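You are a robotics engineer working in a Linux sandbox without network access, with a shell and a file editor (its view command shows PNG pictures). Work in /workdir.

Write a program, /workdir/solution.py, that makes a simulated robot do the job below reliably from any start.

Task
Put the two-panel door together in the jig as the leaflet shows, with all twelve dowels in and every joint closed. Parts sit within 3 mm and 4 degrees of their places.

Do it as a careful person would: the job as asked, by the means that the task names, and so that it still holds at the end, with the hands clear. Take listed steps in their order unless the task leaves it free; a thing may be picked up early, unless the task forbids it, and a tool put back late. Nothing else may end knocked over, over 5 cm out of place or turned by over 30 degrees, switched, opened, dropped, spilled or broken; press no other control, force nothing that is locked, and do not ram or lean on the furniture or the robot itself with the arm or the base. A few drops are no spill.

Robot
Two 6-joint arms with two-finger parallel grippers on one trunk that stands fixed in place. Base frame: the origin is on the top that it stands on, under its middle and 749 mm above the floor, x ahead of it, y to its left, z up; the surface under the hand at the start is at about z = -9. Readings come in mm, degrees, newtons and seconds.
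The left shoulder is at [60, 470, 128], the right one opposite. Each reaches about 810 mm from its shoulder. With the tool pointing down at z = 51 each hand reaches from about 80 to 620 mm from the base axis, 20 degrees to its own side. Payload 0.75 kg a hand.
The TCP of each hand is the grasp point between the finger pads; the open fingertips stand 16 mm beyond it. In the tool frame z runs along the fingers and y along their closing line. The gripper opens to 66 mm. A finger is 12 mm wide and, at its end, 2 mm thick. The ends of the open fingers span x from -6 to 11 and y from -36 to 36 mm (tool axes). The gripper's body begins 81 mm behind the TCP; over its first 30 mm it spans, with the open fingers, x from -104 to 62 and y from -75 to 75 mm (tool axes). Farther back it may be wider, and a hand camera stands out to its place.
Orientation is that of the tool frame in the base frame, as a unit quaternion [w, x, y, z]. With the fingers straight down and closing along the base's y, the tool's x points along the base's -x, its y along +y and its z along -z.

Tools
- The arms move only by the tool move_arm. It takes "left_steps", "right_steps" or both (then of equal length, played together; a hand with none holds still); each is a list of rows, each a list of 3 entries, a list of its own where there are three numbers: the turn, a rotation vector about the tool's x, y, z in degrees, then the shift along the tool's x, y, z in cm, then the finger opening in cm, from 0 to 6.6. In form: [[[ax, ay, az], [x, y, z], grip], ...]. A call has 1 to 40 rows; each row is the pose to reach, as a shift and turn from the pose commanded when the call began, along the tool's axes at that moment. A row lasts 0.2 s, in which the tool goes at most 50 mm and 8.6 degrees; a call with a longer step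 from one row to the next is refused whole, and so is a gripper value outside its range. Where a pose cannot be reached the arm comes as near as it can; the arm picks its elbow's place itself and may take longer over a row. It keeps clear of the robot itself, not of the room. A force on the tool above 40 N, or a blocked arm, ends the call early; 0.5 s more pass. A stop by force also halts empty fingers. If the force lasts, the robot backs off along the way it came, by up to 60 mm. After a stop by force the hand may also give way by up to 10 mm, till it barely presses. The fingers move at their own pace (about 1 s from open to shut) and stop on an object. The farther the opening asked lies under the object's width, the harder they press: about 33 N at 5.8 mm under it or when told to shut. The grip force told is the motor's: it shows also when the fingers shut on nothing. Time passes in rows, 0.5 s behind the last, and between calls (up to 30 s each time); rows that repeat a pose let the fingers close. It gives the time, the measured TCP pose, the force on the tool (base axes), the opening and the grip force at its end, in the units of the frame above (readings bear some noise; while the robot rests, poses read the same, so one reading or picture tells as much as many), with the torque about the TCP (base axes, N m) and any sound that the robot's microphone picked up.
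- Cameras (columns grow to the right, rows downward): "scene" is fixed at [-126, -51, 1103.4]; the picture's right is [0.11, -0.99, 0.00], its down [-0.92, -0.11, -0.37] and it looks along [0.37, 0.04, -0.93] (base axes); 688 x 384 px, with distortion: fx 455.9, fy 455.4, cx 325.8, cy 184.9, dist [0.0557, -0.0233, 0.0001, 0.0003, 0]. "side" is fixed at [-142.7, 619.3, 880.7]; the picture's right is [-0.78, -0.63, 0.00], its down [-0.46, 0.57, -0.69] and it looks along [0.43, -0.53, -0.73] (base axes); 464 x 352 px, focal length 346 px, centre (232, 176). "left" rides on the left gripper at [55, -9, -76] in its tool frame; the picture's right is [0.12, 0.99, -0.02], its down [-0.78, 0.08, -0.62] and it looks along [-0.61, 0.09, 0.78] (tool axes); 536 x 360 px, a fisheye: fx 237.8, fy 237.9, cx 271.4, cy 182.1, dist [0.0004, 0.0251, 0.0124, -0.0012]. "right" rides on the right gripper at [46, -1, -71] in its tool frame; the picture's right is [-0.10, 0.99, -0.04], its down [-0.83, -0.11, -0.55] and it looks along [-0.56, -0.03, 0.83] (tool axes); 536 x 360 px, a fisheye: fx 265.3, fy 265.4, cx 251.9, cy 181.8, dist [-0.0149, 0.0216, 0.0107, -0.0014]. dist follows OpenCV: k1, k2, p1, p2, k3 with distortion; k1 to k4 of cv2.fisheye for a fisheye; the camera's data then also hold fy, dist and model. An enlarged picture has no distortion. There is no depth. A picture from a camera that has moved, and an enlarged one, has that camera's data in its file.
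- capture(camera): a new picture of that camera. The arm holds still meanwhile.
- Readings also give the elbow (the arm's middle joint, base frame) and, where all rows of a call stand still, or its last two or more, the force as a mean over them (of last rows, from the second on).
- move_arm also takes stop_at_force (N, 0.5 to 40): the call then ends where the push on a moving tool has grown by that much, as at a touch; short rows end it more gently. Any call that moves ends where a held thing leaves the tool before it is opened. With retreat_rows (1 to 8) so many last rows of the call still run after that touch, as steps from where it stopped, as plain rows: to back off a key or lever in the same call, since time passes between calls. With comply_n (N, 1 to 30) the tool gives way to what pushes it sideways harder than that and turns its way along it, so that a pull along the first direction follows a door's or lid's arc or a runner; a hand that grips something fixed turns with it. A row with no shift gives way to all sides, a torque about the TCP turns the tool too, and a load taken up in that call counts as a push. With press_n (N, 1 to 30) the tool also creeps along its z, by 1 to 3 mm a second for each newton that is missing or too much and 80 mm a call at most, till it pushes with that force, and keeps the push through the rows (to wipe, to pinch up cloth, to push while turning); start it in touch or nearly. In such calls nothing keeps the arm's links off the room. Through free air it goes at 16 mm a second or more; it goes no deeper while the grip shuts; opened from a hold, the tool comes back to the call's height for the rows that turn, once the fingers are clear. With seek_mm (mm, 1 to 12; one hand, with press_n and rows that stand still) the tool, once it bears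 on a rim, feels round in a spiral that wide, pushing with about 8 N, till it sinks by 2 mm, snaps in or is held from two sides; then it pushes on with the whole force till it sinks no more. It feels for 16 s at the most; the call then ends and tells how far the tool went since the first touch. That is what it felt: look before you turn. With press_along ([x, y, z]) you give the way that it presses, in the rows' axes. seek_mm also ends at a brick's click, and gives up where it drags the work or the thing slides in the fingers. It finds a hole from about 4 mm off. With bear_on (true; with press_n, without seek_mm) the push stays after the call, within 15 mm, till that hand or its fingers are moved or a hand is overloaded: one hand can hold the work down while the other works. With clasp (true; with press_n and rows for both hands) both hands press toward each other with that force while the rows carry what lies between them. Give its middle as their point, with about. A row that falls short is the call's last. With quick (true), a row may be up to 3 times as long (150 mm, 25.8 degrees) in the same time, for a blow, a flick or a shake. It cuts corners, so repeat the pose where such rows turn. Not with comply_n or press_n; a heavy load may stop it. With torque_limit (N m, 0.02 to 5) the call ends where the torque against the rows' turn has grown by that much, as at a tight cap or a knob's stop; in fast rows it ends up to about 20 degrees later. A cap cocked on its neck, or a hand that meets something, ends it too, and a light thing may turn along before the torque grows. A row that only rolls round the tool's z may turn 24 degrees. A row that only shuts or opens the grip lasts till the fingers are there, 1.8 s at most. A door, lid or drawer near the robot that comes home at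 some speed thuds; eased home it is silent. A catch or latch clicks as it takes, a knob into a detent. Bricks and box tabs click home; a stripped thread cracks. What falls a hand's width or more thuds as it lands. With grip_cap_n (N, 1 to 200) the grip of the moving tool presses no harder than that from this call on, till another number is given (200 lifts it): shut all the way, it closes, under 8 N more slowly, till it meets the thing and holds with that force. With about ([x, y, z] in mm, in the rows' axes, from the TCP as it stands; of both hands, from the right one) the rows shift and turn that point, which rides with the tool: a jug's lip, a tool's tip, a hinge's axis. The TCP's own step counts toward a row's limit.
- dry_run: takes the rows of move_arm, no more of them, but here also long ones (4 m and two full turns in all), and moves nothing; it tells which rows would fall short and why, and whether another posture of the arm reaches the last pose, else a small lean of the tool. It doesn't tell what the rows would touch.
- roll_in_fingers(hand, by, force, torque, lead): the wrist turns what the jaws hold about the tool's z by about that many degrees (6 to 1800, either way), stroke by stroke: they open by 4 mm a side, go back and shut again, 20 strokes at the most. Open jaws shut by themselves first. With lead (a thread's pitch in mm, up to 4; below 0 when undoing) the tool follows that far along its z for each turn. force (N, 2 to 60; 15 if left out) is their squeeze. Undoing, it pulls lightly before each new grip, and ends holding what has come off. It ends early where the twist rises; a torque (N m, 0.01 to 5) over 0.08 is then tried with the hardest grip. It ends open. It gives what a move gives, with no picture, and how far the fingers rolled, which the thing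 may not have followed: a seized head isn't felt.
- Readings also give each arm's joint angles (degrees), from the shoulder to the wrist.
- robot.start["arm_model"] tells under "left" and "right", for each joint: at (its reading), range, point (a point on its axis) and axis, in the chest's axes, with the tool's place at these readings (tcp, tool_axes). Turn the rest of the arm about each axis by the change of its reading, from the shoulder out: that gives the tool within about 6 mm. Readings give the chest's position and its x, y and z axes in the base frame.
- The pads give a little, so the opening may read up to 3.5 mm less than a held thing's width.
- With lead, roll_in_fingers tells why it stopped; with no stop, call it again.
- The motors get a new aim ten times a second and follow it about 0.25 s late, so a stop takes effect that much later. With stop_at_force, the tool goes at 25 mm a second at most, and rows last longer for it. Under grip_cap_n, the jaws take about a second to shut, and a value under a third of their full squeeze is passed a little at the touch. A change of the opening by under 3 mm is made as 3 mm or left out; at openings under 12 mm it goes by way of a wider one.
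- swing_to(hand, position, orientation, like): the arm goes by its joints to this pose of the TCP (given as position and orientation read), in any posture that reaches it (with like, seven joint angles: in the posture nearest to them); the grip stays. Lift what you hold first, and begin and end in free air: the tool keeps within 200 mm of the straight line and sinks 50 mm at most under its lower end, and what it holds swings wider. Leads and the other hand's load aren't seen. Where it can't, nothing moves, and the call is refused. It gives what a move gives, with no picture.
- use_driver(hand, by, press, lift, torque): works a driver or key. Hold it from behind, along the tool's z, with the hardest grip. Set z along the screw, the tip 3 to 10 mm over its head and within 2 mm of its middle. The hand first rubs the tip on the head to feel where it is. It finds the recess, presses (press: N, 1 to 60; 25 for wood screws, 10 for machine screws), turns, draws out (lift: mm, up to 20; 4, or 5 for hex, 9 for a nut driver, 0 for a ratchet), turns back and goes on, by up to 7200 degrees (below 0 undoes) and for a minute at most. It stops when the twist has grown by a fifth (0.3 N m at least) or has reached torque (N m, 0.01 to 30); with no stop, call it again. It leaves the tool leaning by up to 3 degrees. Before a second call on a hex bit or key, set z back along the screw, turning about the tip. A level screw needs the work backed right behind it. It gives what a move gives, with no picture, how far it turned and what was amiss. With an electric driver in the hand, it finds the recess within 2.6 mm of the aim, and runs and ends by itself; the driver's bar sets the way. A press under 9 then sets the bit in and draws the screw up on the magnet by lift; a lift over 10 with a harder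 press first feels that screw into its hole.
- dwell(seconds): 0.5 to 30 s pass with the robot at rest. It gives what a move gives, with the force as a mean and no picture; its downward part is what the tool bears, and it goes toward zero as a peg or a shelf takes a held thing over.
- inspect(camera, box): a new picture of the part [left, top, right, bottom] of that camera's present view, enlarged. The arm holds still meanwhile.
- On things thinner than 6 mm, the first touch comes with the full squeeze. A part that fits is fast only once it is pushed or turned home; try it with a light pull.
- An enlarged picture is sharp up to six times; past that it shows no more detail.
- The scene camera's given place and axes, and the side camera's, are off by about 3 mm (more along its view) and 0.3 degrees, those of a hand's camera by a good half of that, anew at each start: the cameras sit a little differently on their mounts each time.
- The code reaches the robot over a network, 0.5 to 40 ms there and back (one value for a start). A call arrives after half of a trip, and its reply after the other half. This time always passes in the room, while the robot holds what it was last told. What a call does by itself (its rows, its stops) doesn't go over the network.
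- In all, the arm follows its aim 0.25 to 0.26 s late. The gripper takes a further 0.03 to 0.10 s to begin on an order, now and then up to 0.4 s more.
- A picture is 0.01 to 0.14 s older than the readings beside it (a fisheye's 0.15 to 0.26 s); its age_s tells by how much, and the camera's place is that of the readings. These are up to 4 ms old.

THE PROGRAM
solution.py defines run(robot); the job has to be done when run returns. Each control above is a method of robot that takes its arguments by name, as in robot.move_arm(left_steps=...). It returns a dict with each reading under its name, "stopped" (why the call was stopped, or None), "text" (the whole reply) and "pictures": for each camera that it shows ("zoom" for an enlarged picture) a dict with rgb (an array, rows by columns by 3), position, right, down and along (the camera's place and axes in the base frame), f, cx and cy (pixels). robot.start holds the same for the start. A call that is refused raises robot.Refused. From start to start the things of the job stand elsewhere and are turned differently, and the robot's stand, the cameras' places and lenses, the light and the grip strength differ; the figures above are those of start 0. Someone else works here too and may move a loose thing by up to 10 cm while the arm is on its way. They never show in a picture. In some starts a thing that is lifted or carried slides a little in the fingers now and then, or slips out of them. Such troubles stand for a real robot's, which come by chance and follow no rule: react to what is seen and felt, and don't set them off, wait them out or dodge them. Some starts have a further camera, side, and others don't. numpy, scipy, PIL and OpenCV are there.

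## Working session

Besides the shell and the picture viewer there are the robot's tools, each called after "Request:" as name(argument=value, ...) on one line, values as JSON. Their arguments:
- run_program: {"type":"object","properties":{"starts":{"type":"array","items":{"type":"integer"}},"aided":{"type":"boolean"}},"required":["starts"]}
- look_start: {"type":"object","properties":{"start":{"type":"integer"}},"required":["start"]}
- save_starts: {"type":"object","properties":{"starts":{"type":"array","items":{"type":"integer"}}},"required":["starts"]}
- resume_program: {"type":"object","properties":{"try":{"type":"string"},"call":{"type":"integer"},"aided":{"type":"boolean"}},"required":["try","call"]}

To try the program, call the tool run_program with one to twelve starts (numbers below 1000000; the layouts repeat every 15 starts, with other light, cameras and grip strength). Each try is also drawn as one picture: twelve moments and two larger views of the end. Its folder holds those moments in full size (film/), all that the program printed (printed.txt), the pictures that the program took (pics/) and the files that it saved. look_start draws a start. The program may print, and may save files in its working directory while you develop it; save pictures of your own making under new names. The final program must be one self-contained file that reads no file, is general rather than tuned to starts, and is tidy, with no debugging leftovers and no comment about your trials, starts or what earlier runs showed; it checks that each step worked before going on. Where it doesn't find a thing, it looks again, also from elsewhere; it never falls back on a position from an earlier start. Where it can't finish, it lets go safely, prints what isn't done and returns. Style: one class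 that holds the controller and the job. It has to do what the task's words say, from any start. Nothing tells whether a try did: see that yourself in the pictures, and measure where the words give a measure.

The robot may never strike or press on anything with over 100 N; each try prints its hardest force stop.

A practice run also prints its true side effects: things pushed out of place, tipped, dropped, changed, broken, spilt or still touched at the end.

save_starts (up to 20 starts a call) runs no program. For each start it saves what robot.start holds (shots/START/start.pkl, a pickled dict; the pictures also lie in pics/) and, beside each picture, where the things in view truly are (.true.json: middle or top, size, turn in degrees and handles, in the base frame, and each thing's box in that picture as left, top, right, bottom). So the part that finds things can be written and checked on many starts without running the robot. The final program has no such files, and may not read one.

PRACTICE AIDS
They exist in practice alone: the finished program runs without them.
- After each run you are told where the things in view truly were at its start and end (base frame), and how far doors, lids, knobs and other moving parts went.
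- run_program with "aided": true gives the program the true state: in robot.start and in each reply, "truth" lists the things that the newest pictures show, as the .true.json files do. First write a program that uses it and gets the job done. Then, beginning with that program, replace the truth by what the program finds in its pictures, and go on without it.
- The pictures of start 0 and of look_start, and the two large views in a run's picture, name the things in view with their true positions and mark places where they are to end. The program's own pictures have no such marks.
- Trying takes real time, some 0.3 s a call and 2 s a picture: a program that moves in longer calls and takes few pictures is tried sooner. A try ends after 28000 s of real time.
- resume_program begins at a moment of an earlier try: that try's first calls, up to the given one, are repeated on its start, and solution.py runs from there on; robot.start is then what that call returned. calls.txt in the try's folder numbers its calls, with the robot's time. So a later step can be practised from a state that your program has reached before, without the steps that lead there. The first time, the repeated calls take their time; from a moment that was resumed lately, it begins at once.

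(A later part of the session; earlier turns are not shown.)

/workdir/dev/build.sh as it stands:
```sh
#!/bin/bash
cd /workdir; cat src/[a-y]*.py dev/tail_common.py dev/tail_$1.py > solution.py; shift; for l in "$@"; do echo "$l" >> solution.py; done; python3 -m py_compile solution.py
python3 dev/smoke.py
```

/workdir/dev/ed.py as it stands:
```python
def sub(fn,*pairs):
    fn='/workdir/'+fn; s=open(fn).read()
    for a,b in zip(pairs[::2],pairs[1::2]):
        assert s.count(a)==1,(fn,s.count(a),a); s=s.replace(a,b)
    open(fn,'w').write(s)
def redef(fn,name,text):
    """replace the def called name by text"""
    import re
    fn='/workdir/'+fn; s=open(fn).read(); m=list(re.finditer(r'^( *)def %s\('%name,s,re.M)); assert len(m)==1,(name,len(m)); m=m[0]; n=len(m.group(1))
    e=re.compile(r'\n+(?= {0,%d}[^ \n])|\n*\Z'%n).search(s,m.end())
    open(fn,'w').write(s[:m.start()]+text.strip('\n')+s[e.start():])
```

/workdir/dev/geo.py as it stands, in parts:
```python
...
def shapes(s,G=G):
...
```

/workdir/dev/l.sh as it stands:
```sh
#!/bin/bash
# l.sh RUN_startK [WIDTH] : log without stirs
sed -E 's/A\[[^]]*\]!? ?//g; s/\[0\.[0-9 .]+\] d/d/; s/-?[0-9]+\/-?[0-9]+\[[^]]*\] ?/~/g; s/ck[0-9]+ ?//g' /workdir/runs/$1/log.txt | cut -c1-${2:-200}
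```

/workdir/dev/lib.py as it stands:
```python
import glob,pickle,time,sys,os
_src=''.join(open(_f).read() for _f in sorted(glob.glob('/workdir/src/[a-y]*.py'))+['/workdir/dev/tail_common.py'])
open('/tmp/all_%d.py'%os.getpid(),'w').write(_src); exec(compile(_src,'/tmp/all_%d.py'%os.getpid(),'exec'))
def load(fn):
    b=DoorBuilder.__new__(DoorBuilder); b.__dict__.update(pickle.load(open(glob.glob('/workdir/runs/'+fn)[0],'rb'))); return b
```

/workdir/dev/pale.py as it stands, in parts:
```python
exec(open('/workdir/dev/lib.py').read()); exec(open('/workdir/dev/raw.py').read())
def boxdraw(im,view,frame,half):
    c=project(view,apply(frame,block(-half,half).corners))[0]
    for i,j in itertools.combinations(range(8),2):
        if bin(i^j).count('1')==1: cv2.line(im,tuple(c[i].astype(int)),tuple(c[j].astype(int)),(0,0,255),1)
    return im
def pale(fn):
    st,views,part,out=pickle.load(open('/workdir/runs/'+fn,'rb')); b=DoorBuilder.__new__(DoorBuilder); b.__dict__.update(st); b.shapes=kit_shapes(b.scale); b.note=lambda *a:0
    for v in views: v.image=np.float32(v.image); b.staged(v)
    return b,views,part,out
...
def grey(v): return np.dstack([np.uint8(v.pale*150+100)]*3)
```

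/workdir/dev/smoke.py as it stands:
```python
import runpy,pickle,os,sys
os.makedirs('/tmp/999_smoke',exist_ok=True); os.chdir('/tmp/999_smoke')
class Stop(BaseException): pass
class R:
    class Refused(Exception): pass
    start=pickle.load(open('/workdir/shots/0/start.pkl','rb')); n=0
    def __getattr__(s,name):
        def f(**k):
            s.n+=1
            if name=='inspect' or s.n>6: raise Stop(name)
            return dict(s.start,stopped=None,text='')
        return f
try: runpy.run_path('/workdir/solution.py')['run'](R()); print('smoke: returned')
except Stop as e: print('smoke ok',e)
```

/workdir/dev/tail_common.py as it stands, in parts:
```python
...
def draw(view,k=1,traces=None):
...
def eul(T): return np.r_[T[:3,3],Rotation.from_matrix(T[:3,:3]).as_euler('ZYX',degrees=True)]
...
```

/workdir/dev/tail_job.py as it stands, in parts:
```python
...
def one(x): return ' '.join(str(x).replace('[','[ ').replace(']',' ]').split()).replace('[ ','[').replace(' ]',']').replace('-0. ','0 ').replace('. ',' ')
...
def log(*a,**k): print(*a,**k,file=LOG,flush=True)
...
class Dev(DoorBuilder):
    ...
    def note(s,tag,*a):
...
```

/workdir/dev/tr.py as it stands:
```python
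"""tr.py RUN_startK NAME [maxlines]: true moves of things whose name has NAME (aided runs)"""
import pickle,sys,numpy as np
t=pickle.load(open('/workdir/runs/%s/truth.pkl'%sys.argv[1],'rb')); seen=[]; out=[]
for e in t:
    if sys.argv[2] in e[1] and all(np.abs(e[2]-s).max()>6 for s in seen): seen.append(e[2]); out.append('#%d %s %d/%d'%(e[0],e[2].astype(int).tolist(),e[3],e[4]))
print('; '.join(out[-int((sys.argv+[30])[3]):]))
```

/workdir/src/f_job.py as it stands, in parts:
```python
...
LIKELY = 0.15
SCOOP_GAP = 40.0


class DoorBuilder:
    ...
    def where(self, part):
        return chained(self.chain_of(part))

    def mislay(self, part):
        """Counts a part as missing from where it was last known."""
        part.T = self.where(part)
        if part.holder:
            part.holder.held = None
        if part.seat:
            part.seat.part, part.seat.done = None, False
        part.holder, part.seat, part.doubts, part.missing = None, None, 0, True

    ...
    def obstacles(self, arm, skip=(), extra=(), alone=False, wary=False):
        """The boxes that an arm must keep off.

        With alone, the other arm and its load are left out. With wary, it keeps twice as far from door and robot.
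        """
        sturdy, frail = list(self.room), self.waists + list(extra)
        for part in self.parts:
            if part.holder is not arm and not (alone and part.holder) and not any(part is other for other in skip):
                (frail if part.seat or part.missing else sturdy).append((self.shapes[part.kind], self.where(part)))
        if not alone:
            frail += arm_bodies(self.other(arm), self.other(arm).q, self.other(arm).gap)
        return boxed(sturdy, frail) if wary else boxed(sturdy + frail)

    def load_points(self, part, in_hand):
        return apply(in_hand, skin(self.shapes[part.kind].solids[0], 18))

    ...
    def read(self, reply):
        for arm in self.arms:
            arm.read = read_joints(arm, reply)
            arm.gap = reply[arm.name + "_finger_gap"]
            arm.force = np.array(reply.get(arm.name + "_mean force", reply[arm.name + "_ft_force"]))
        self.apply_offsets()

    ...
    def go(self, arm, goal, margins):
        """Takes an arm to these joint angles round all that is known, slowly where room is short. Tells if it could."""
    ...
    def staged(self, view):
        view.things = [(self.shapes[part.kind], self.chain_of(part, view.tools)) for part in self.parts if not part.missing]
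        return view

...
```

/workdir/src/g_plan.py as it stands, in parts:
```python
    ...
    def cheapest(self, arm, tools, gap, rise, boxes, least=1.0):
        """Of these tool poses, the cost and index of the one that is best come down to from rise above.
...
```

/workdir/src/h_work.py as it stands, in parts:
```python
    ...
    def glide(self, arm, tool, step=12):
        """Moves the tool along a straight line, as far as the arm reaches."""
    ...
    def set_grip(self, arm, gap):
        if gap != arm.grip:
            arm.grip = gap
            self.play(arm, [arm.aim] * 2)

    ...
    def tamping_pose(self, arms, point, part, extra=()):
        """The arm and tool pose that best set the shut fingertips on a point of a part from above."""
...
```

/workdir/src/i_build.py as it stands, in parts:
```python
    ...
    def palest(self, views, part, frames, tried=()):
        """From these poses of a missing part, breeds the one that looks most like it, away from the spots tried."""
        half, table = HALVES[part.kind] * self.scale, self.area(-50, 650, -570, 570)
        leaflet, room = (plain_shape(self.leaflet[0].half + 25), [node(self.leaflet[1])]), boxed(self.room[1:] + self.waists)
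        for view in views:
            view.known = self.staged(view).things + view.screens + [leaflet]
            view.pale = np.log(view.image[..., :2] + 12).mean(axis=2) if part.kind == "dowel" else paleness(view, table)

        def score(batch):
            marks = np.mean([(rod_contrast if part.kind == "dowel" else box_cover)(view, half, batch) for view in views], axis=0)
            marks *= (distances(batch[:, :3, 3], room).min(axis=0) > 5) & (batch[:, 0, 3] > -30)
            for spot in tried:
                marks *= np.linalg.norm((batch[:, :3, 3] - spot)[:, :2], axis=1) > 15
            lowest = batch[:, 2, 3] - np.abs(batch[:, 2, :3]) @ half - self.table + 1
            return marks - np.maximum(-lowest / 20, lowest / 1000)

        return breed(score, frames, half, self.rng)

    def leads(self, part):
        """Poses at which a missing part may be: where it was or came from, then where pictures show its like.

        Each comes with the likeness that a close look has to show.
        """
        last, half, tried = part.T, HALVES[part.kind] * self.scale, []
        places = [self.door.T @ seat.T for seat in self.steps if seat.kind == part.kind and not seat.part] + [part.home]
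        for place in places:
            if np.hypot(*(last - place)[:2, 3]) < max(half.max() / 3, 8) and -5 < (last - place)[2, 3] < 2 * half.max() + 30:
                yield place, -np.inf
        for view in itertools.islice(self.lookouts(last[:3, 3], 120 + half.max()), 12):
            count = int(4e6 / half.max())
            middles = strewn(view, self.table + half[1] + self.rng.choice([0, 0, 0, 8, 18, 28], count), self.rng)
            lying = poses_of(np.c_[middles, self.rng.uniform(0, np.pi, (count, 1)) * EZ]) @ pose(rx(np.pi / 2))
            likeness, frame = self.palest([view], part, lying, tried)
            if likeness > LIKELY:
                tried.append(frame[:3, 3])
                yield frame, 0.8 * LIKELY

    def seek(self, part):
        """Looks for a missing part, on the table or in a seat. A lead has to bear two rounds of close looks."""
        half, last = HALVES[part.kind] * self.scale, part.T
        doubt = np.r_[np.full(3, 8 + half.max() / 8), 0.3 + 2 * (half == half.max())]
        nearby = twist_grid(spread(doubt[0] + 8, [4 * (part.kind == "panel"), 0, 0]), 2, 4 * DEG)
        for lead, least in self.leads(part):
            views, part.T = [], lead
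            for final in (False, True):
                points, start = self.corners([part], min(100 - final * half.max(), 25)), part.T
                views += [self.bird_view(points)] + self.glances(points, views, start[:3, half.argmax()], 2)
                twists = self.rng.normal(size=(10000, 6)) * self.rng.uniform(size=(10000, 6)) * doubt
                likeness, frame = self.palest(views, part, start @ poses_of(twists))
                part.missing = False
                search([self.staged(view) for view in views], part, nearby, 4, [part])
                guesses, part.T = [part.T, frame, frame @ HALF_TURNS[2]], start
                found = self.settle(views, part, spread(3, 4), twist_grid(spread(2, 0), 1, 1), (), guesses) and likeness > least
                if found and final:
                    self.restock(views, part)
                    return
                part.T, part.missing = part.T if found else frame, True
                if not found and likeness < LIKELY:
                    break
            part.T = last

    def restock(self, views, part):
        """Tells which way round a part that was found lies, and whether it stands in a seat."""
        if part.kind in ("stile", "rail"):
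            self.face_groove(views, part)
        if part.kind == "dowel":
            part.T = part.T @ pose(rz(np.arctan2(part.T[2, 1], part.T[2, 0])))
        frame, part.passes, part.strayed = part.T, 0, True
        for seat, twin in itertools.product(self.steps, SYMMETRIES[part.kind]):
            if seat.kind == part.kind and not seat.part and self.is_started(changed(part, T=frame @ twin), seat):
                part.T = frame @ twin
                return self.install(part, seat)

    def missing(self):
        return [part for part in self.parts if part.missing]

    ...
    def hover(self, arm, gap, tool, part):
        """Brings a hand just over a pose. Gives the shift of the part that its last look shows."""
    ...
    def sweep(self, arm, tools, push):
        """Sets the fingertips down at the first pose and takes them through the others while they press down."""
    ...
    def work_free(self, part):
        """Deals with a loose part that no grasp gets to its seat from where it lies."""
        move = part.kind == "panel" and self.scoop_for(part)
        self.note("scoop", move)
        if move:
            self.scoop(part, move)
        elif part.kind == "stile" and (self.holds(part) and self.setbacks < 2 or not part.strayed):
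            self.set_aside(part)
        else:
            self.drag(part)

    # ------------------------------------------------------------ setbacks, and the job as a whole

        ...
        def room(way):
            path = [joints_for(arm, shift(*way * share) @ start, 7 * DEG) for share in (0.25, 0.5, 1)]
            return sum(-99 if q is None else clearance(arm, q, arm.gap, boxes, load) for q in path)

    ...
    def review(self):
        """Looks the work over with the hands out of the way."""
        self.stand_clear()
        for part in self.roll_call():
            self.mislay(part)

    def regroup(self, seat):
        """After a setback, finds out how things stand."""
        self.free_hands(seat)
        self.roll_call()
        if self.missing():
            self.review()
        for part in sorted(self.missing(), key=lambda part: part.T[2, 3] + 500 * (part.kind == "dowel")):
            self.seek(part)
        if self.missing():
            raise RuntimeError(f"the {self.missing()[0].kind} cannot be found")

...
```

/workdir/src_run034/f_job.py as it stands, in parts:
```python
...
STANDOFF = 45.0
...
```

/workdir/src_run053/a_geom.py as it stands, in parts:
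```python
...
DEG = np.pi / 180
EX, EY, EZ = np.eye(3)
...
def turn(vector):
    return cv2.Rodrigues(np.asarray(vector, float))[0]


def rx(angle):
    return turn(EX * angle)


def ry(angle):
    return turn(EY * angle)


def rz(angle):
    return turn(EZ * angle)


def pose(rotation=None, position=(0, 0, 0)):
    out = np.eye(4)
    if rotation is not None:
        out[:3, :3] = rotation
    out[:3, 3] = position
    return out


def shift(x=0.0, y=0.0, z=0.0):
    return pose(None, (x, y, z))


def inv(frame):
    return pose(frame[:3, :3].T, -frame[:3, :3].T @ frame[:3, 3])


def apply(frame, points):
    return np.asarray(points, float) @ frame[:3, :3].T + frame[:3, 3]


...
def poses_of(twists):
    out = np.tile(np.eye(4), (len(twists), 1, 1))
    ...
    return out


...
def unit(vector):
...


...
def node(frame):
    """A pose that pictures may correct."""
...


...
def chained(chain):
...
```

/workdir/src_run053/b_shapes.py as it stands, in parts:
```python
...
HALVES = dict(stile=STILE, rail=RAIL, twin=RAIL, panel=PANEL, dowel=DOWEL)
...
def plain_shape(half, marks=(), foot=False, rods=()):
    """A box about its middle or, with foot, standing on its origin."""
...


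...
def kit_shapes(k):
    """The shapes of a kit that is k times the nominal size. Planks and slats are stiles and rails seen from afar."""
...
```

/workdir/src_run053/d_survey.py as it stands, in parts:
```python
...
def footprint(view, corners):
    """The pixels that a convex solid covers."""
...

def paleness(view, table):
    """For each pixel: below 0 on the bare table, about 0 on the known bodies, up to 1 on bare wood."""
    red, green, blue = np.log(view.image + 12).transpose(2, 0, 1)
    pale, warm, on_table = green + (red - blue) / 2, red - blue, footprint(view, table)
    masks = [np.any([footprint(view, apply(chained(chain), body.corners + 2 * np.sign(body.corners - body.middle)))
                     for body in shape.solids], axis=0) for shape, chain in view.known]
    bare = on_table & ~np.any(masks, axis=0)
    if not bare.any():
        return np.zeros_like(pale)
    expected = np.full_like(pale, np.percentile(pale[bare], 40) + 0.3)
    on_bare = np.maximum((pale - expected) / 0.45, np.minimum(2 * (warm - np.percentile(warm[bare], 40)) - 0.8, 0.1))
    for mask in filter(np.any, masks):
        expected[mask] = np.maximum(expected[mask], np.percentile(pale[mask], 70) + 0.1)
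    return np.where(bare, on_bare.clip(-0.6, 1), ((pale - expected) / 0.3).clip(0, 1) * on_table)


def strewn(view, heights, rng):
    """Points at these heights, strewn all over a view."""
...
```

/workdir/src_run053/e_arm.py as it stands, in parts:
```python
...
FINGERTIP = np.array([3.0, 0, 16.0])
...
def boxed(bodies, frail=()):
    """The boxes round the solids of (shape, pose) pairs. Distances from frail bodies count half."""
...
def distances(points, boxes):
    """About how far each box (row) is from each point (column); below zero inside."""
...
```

```bash
cd /workdir && cp -r src src_ctx10 && cat > /tmp/e.py <<'E'
import sys; sys.path.insert(0,'/workdir/dev')
from ed import *
sub('src/d_survey.py','''def paleness(view, table):
    """For each pixel: below 0 on the bare table, about 0 on the known bodies, up to 1 on bare wood."""''','''def paleness(view, table, leaflet):
    """For each pixel: below 0 on the bare table, about 0 on the known bodies and off the table, up to 1 on bare wood."""''',
'''    pale, warm, on_table = green + (red - blue) / 2, red - blue, footprint(view, table)
''','''    pale, warm, on_table = green + (red - blue) / 2, red - blue, footprint(view, table) & ~footprint(view, leaflet)
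''')
sub('src/i_build.py','''        leaflet, room = (plain_shape(self.leaflet[0].half + 25), [node(self.leaflet[1])]), boxed(self.room[1:] + self.waists)
        for view in views:
            view.known = self.staged(view).things + view.screens + [leaflet]
            view.pale = np.log(view.image[..., :2] + 12).mean(axis=2) if part.kind == "dowel" else paleness(view, table)
''','''        leaflet, room = plain_shape(self.leaflet[0].half + 15), boxed(self.room[1:] + self.waists)
        sheet = apply(self.leaflet[1], leaflet.solids[0].corners)
        for view in views:
            view.known = self.staged(view).things + view.screens + [(leaflet, [node(self.leaflet[1])])]
            view.pale = np.log(view.image[..., :2] + 12).mean(axis=2) if part.kind == "dowel" else paleness(view, table, sheet)
''')
E
python3 /tmp/e.py; cat dev/pale.py; python3 dev/tr.py 065_start169 panel | tail -4
```

```text
exec(open('/workdir/dev/lib.py').read()); exec(open('/workdir/dev/raw.py').read())
def boxdraw(im,view,frame,half):
    c=project(view,apply(frame,block(-half,half).corners))[0]
    for i,j in itertools.combinations(range(8),2):
        if bin(i^j).count('1')==1: cv2.line(im,tuple(c[i].astype(int)),tuple(c[j].astype(int)),(0,0,255),1)
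    return im
def pale(fn):
    st,views,part,out=pickle.load(open('/workdir/runs/'+fn,'rb')); b=DoorBuilder.__new__(DoorBuilder); b.__dict__.update(st); b.shapes=kit_shapes(b.scale); b.note=lambda *a:0
    for v in views: v.image=np.float32(v.image); b.staged(v)
    return b,views,part,out
def sheet(t,S=400,N=4):
    t=[cv2.resize(i,(S,S),interpolation=cv2.INTER_AREA) for i in t]; t+=[0*t[0]]*(-len(t)%N); cv2.imwrite('/tmp/m.jpg',np.vstack([np.hstack(t[i:i+N]) for i in range(0,len(t),N)]))
def grey(v): return np.dstack([np.uint8(v.pale*150+100)]*3)
#1 [331, -323, 94] -93/2; #1 [393, -326, 94] -93/2; #749 [391, -327, 137] -93/2; #752 [319, -95, 359] -161/71; #753 [294, -9, 378] -165/89; #764 [297, 101, 344] -106/163; #765 [290, 112, 323] -93/179; #773 [291, 110, 316] -93/180; #775 [291, 110, 307] -94/180; #783 [290, 110, 141] -94/180; #785 [291, 112, 133] -93/179; #807 [330, -324, 138] -93/1; #808 [329, -168, 330] -79/15; #809 [330, 75, 57] -180/89; #809 [283, 112, 132] -93/175
```

```bash
cd /workdir && cat > /tmp/t.py <<'E'
exec(open('/workdir/dev/pale.py').read())
def population(b,view,half,share):
    count=int(4e6/half.max()); rng=b.rng
    tilts=np.c_[np.zeros((count,3)),rng.normal(0,0.7,(count,2))*(rng.uniform(size=(count,2))<share),np.zeros(count)]
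    fr=poses_of(rng.uniform(0,np.pi,(count,1))*np.eye(6)[5])@poses_of(tilts)@pose(rx(np.pi/2))
    fr[:,:3,3]=strewn(view,b.table+np.abs(fr[:,2,:3])@half+rng.choice([0,0,0,8,18,28],count),rng)
    return fr
t=[]
for fn in ('065_start167/pale_659.pkl','065_start169/pale_830.pkl','065_start172/pale_859.pkl','065_start169/pale_860.pkl'):
    b,views,part,out=pale(fn); half=HALVES[part.kind]*b.scale
    for share in (0,0.25):
        tried=[]; im=draw(views[0],traces=[])
        for k in range(2):
            s,f=b.palest(views[:1],part,population(b,views[0],half,share),tried); tried.append(f[:3,3]); print(fn,share,'%.2f'%s,one(eul(f).round())); boxdraw(im,views[0],f,half+2)
    t+=[im,grey(views[0])]
sheet(t)
E
python3 /tmp/t.py
```

```text
065_start167/pale_659.pkl 0 0.45 [335 333 -1 117 -10 90.]
065_start167/pale_659.pkl 0 0.42 [323 323 20 117 -7 75.]
065_start167/pale_659.pkl 0.25 0.45 [335 333 -1 117 -10 90.]
065_start167/pale_659.pkl 0.25 0.42 [323 324 20 118 -8 75.]
065_start169/pale_830.pkl 0 -0.00 [-96 -369 0 -172 0 91.]
065_start169/pale_830.pkl 0 -0.00 [828 -103 9 169 4 94.]
065_start169/pale_830.pkl 0.25 0.02 [301 85 37 -9 27 -95.]
065_start169/pale_830.pkl 0.25 0.02 [314 76 47 171 -44 91.]
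065_start172/pale_859.pkl 0 0.57 [316 -276 28 159 -23 103.]
065_start172/pale_859.pkl 0 0.55 [317 -291 14 167 -23 94.]
065_start172/pale_859.pkl 0.25 0.57 [316 -276 28 159 -24 104.]
065_start172/pale_859.pkl 0.25 0.55 [315 -261 40 151 -26 113.]
065_start169/pale_860.pkl 0 0.01 [425 74 6 112 -4 93.]
065_start169/pale_860.pkl 0 0.01 [463 47 15 -180 12 92.]
065_start169/pale_860.pkl 0.25 0.01 [432 7 10 152 10 90.]
065_start169/pale_860.pkl 0.25 0.01 [455 68 4 154 3 91.]
```

View /tmp/m.jpg

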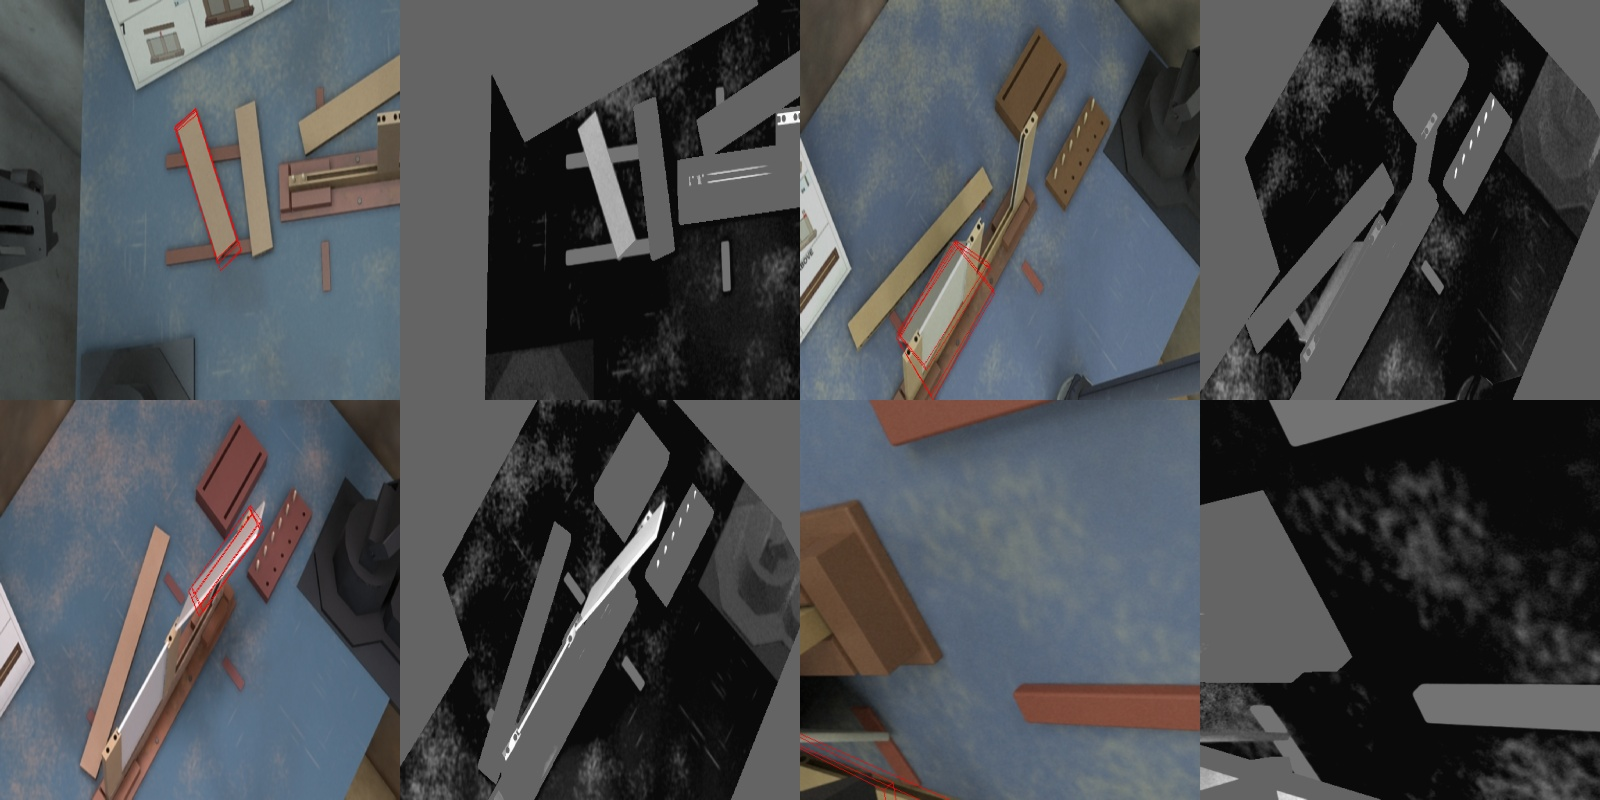

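```bash
cd /workdir && cat > /tmp/e.py <<'E'
import sys; sys.path.insert(0,'/workdir/dev')
from ed import *
redef('src/d_survey.py','strewn','''def strewn(view, half, table, rng):
    """Poses at which a box of this half size may lie or lean, strewn all over a view."""
    frame, count = chained(view.chain), int(5e6 / half.max())
    yaws = rng.uniform(0, np.pi, (count, 1)) * [0, 0, 0, 0, 0, 1]
    tilts = rng.normal(0, 0.7, (count, 6)) * (rng.uniform(size=(count, 6)) < 0.2) * [0, 0, 0, 1, 1, 0]
    frames = poses_of(yaws) @ poses_of(tilts) @ pose(rx(np.pi / 2))
    heights = table + np.abs(frames[:, 2, :3]) @ half + rng.choice([0, 0, 0, 8, 18, 28], count)
    pixels = rng.uniform(size=(count, 2)) * view.image.shape[1::-1]
    rays = np.c_[pixels - view.centre, np.full(count, view.f)] @ frame[:3, :3].T
    frames[:, :3, 3] = frame[:3, 3] + rays * ((heights - frame[2, 3]) / np.minimum(rays[:, 2], -1))[:, None]
    return frames
''')
sub('src/f_job.py','''        part.T = self.where(part)
        if part.holder:
            part.holder.held = None
''','''        part.T = part.last = self.where(part)
        if part.holder:
            part.holder.held = None
''','''                (frail if part.seat or part.missing else sturdy).append((self.shapes[part.kind], self.where(part)))
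''','''                frames = [part.T, part.last] if part.missing else [self.where(part)]
                (frail if part.seat or part.missing else sturdy).extend((self.shapes[part.kind], frame) for frame in frames)
''')
sub('src/i_build.py','''        Each comes with the likeness that a close look has to show.
        """
        last, half, tried = part.T, HALVES[part.kind] * self.scale, []
''','''        Each comes with the likeness that a close look has to show. After a search in vain, faint leads count too.
        """
        last, half, tried = part.last, HALVES[part.kind] * self.scale, []
''','''            count = int(4e6 / half.max())
            middles = strewn(view, self.table + half[1] + self.rng.choice([0, 0, 0, 8, 18, 28], count), self.rng)
            lying = poses_of(np.c_[middles, self.rng.uniform(0, np.pi, (count, 1)) * EZ]) @ pose(rx(np.pi / 2))
            likeness, frame = self.palest([view], part, lying, tried)
            if likeness > LIKELY:
                tried.append(frame[:3, 3])
                yield frame, 0.8 * LIKELY
''','''            likeness, frame = self.palest([view], part, strewn(view, half, self.table, self.rng), tried)
            if likeness > LIKELY / (1 + 10 * part.doubts):
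                tried.append(frame[:3, 3])
                yield frame, LIKELY * (0.4 if part.doubts and part.kind != "dowel" else 0.8)
''','''        half, last = HALVES[part.kind] * self.scale, part.T
        doubt =''','''        half = HALVES[part.kind] * self.scale
        doubt =''','''                if not found and likeness < LIKELY:
                    break
            part.T = last
''','''                if not found and likeness < LIKELY / (1 + min(part.doubts, 2)):
                    break
        part.doubts += 1
''','''        frame, part.passes, part.strayed = part.T, 0, True
''','''        frame, part.passes, part.doubts, part.strayed = part.T, 0, 0, True
''','''        if self.missing():
            self.review()
''','''        if self.missing() or self.setbacks % 3 == 0:
            self.review()
''')
redef('src/i_build.py','drag','''    def ways_out(self, part):
        """The best short shifts that bring a fallen part toward the open table that both hands reach."""
        boxes = self.obstacles(self.left, skip=[part], alone=True)

        def cramp(way):
            along, across, _ = apply(inv(self.jig.T), part.T[:3, 3] + way)
            crowded = distances(self.load_points(part, part.T) + way, boxes)[1:].min(axis=0) < 10
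            return np.hypot(along / 2, abs(across) - 180) + 300 * crowded.mean() + self.rng.uniform(0, 20)

        return sorted((rz(k * np.pi / 8) @ EX * length for k in range(16) for length in (30, 60)), key=cramp)[:4]

    def straddles(self, part):
        """Tool poses at which wide fingers stand on both sides of a fallen bar, however it is rolled."""
        half = HALVES[part.kind] * self.scale
        along, tools = part.T[:3, half.argmax()], []
        for share, roll, flip, tilt in itertools.product((0, 0.35, -0.35, 0.7, -0.7), (0, 20, -20), (1, -1), (0, 25, -25)):
            across = turn(along * roll * DEG) @ unit(np.cross(along, EZ)) * flip
            tool = pose(np.c_[along * flip, across, np.cross(along * flip, across)], part.T[:3, 3] + along * share * half.max())
            corners = apply(inv(tool), self.corners([part]))
            depth = max(corners[np.argmax(side * corners[:, 1] - 0.2 * corners[:, 2]), 2] for side in (1, -1)) + 3
            tools.append(tool @ shift(z=depth) @ pose(ry(tilt * DEG)) @ shift(*-FINGERTIP))
        return tools

    def tow(self, part):
        """Shuts the fingers on a fallen bar as it lies, shifts it and lets go. Tells if a hand could get at it."""
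        boxes, tools = self.obstacles(self.left, skip=[part], alone=True), self.straddles(part)
        for way, arm in itertools.product(self.ways_out(part), self.arms):
            fitting = [tool for tool in tools if self.cheapest(arm, [shift(*way + 8 * EZ) @ tool], STRADDLE_GAP, 30, boxes)[0] < np.inf]
            cost, index = self.cheapest(arm, fitting, STRADDLE_GAP, 30, boxes, -1)
            if cost < np.inf:
                self.note("drag", fitting[index][:3, 3], way)
                tool = self.hover(arm, STRADDLE_GAP, shift(z=30) @ fitting[index], part) @ fitting[index]
                self.mislay(part)
                self.glide(arm, tool, 5)
                self.set_grip(arm, 0.0)
                for offset in (12 * EZ, way + 12 * EZ, way + 4 * EZ):
                    self.glide(arm, shift(*offset) @ tool, 6)
                part.T = part.last = shift(*way) @ part.T
                self.set_grip(arm, STRADDLE_GAP)
                self.glide(arm, shift(z=STANDOFF + 15) @ arm.tool.T)
                return True
        return False

    def drag(self, part):
        """Sets shut fingertips on a fallen part and draws it along."""
        half, boxes = np.diag(HALVES[part.kind] * self.scale), self.obstacles(self.left, skip=[part], alone=True)
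        top = max(np.r_[half, -half], key=lambda face: part.T[2, :3] @ unit(face))
        spots = [apply(part.T, top + 0.85 * end) for end in np.r_[[0 * EZ], half, -half] if not end @ top]
        for way, spot in itertools.product(self.ways_out(part), spots):
            press = self.tamping_pose(self.arms, spot, part)
            if press.cost + self.cheapest(press.arm, [shift(*way) @ press.tool], 0, 25, boxes)[0] < np.inf:
                self.note("drag", spot, way)
                tool = self.hover(press.arm, 0.0, press.tool, part) @ press.tool
                self.mislay(part)
                self.sweep(press.arm, [tool, shift(*way / 2) @ tool, shift(*way) @ tool], 4)
                part.T = part.last = shift(*way) @ part.T
                return self.glide(press.arm, shift(z=STANDOFF) @ press.arm.tool.T)
        raise RuntimeError(f"no hand can get at the {part.kind}")
''')
sub('src/i_build.py','''        else:
            self.drag(part)
''','''        elif part.kind in ("panel", "dowel") or not self.tow(part):
            self.drag(part)
''')
sub('src/f_job.py','SCOOP_GAP = 40.0\n','SCOOP_GAP = 40.0\nSTRADDLE_GAP = 56.0\n')
E
python3 /tmp/e.py && grep -n "ck6[01]" runs/065_start171/log.txt | cut -c1-150; ls runs/065_start171/ck_6* runs/065_start169/ck_8*; sed -n 1,242p src/e_arm.py | sed -n '/^def find_path/,/^def paced/p'
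```

```text
59:FOUND twin [365 209 10 92 39 89.] None ck605 
61:#611 last_look 0.86 [0.9 0.9 0.9] d [0.2 -0.4 0 -0.1 0.2 0.1] 4/1[-4.6 2 -5.8] ck614 ck614 
runs/065_start169/ck_807.pkl
runs/065_start169/ck_810.pkl
runs/065_start169/ck_882.pkl
runs/065_start171/ck_605.pkl
runs/065_start171/ck_614.pkl
runs/065_start171/ck_65.pkl
runs/065_start171/ck_656.pkl
runs/065_start171/ck_663.pkl
def find_path(start, goal, rooms, rng, wanted):
    """Joint waypoints from start to goal that keep all of rooms(q) at wanted, but for near their ends; or None."""
    ends = [(end, np.minimum(rooms(end), max(rooms(end).min(), wanted / 2)) - 2) for end in (start, goal)]

    def advance(here, there):
        length, gone, last = max(reach_of(here, there), 1e-6), 0.0, here
        while True:
            q = here + (there - here) * min(gone / length, 1)
            needed = np.minimum(*[least + 0.06 * reach_of(q, end) for end, least in ends])
            spare = (rooms(q) - np.minimum(needed, wanted)).min()
            if spare < 0 or gone >= length:
                return (last, False) if spare < 0 else (there, True)
            gone, last = gone + max(7.0, 0.7 * spare), q

    if advance(start, goal)[1]:
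        return [start, goal]
    trees = [[[start]], [[goal]]]
    for attempt in range(500):
        scatter = rng.normal(size=6) * (60 + attempt) / LEVERS - np.array([0, 0.2, 0, 0, 0, 0])
        target, branches = np.clip(start + (goal - start) * rng.uniform(-0.1, 1.1) + scatter, *LIMITS.T), {}
        for side in (attempt % 2, 1 - attempt % 2):
            branch = min(trees[side], key=lambda known: reach_of(known[-1], target))
            target, arrived = advance(branch[-1], target)
            branches[side] = branch + [target]
            if reach_of(branch[-1], target) > 10:
                trees[side].append(branches[side])
        if arrived:
            path = branches[0] + branches[1][-2::-1]
            for _ in range(12):
                i, j = sorted(rng.choice(len(path) - 1, 2, replace=False))
                cut = [path[n] + (path[n + 1] - path[n]) * rng.uniform() for n in (i, j)]
                if advance(*cut)[1]:
                    path = path[:i + 1] + cut + path[j + 1:]
            return path
    return None


def paced(arm, path, step):
```

```bash
cd /workdir && cat > /tmp/e.py <<'E'
import sys; sys.path.insert(0,'/workdir/dev')
from ed import *
sub('src/i_build.py','''                    break
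        part.doubts += 1
''','''                    break
            part.T = part.last
        part.doubts += 1
''','''            fitting = [tool for tool in tools if self.cheapest(arm, [shift(*way + 8 * EZ) @ tool], STRADDLE_GAP, 30, boxes)[0] < np.inf]
            cost, index = self.cheapest(arm, fitting, STRADDLE_GAP, 30, boxes, -1)
''','''            fitting = [tool for tool in tools
                       if self.cheapest(arm, [shift(*way + 8 * EZ) @ tool], STRADDLE_GAP, 50, boxes)[0] < np.inf]
            cost, index = self.cheapest(arm, fitting, STRADDLE_GAP, 60, boxes, -1)
''')
E
python3 /tmp/e.py; cat > /tmp/t.py <<'E'
exec(open('/workdir/dev/lib.py').read())
b=load('065_start171/ck_605.pkl'); b.shapes=kit_shapes(b.scale)
part=[p for p in b.parts if p.kind=='twin'][0]
def note(*a): print(a)
def hover(arm,gap,tool,part): print(arm.name,tool.round(2)); raise KeyError
b.note=note; b.hover=hover
for k in range(3):
    t=time.time()
    try: print(b.tow(part))
    except KeyError: pass
    print(time.time()-t)
E
python3 /tmp/t.py
```

```text
('drag', array([367.27, 213.49,  21.19]), array([27.72, 11.48,  0.  ]))
left [[ -1.    -0.04   0.03 367.27]
 [ -0.05   0.94  -0.34 213.49]
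 [ -0.01  -0.34  -0.94  51.19]
 [  0.     0.     0.     1.  ]]
0.09539580345153809
('drag', array([361.59, 209.08,  14.6 ]), array([42.43, 42.43,  0.  ]))
left [[  1.     0.05   0.01 361.59]
 [  0.05  -1.     0.   209.08]
 [  0.01   0.    -1.    44.6 ]
 [  0.     0.     0.     1.  ]]
0.08613920211791992
('drag', array([367.27, 213.49,  21.19]), array([21.21, 21.21,  0.  ]))
left [[ -1.    -0.04   0.03 367.27]
 [ -0.05   0.94  -0.34 213.49]
 [ -0.01  -0.34  -0.94  51.19]
 [  0.     0.     0.     1.  ]]
0.09086966514587402
```

```bash
cd /workdir && dev/build.sh job "RESUME=('065_start171',605)" UNTIL=8 PATIENCE=3 2>&1 | tail -3
```

```text
smoke ok inspect
```

Request:
resume_program(try="065_start171", call=605, aided=true)

```text
start 171: the program ran to its end; ended at 2319 s after 102 calls; force stops 0; side effects: none; picture: runs/069_start171/film.png
truly, at the start (base frame, mm): door stile middle [406.0, 9.0, 0.0], turned -84.0 degrees; door stile middle [225.0, -40.0, 0.0], turned -96.0 degrees; single-grooved rail middle [316.0, 399.0, 5.0], turned 101.0 degrees; twin-grooved rail middle [319.0, 264.0, 5.0], turned -93.0 degrees; single-grooved rail middle [308.0, 328.0, 5.0], turned 92.0 degrees; door panel middle [375.0, -379.0, 89.0], turned -90.0 degrees; door panel middle [443.0, -379.0, 89.0], turned -90.0 degrees; fluted dowel middle [240.0, -305.0, 13.0], turned -90.0 degrees; fluted dowel middle [240.0, -335.0, 13.0], turned -90.0 degrees; fluted dowel middle [240.0, -364.0, 13.0], turned -90.0 degrees; fluted dowel middle [240.0, -393.0, 13.0], turned -90.0 degrees; fluted dowel middle [240.0, -423.0, 13.0], turned -90.0 degrees; fluted dowel middle [240.0, -452.0, 13.0], turned -90.0 degrees; fluted dowel middle [273.0, -305.0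, 13.0], turned -90.0 degrees; fluted dowel middle [273.0, -335.0, 13.0], turned -90.0 degrees; fluted dowel middle [273.0, -364.0, 13.0], turned -90.0 degrees
truly, at the end (base frame, mm): door stile middle [416.0, 9.0, 0.0], turned -90.0 degrees; door stile middle [311.0, -34.0, 19.0], turned -90.0 degrees; single-grooved rail middle [316.0, 399.0, 5.0], turned 101.0 degrees; twin-grooved rail middle [311.0, -34.0, 128.0], turned -90.0 degrees; single-grooved rail middle [308.0, 328.0, 5.0], turned 92.0 degrees; door panel middle [375.0, -379.0, 89.0], turned -90.0 degrees; door panel middle [443.0, -379.0, 89.0], turned -90.0 degrees; fluted dowel middle [312.0, 151.0, 40.0], turned 11.0 degrees; fluted dowel middle [311.0, 131.0, 40.0], turned 70.0 degrees; fluted dowel middle [311.0, -199.0, 40.0], turned -45.0 degrees; fluted dowel middle [311.0, -218.0, 40.0], turned 10.0 degrees; fluted dowel middle [273.0, -305.0, 13.0], turned -90.0 degrees; fluted dowel middle [273.0, -335.0, 13.0], turned -90.0 degrees; fluted dowel middle [273.0, -364.0, 13.0], turned -90.0 degrees; fluted dowel middle [273.0, -393.0, 13.0], turned -90.0 degrees; fluted dowel middle [273.0, -423.0, 13.0], turned -90.0 degrees
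done 8 real 306 cpu 48
```

```bash
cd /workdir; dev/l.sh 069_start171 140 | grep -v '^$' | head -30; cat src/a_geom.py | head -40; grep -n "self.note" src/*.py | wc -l
```

```text
== 7 twin t=0 
#605 drag [367 213 21.] [28 11 0.] 
#609 last_look 0.89 d [0 -0.3 0 -0.2 -0.2 0.1] 
#623 roll s98 s81 r94 r86 p91 p98 
#630 roll s98 s81 r94 r87 p85 p98 
#631 pale 1 None 0.76 [396 224 -1 96 -7 90.] 
#637 pale 3 None 0.57 [393 219 9 96 13 92.] 
#637 seek 0.93 d [-4.1 11.2 -3 32.2 176.7 2.5] 
#643 pale 6 None 0.54 [393 219 9 -83 -10 86.] 
#643 seek 0.92 d [-0.2 0 -0.2 0 0 0.] grooves [0.2 0.2] 
FOUND twin [394 218 9 -84 -13 89.] None 
#647 last_look 0.97 d [-0.2 0.4 -0.4 -0.7 0.1 0.1] 
#665 put 0.94 d [-0.1 -0.3 0.7 0.4 0.1 -0.] m89 m96 feet [15.6 15.8] ~~~
#683 put 0.92 d [0.2 -0.2 0 0 0 -0.1] m96 m92 feet [-7.4 -7.3] ~~~
#696 standing 0.99 d [0.3 0 0.2 0.2 0.3 0.2] stands [[0 -0.1 0.5]] m88 m88 
#707 roll s98 t94 s92 r93 r87 p90 p98 
"""Dry-fits the two-panel door in its jig: stile, six dowels, three rails, two panels, six dowels, stile.

Lengths are in mm and angles in radians. A pose is a 4 x 4 matrix; a twist is (shift, rotation vector).
"""
import functools
import itertools
from types import SimpleNamespace as Rec

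import cv2
import numpy as np
from scipy.linalg import block_diag
from scipy.ndimage import minimum_filter1d
from scipy.spatial import ConvexHull
from scipy.spatial.transform import Rotation

DEG = np.pi / 180
EX, EY, EZ = np.eye(3)
DOWN = np.diag([-1.0, 1.0, -1.0])


# ---------------------------------------------------------------- poses

def turn(vector):
    return cv2.Rodrigues(np.asarray(vector, float))[0]


def rx(angle):
    return turn(EX * angle)


def ry(angle):
    return turn(EY * angle)


def rz(angle):
    return turn(EZ * angle)


def pose(rotation=None, position=(0, 0, 0)):
    out = np.eye(4)
16
```

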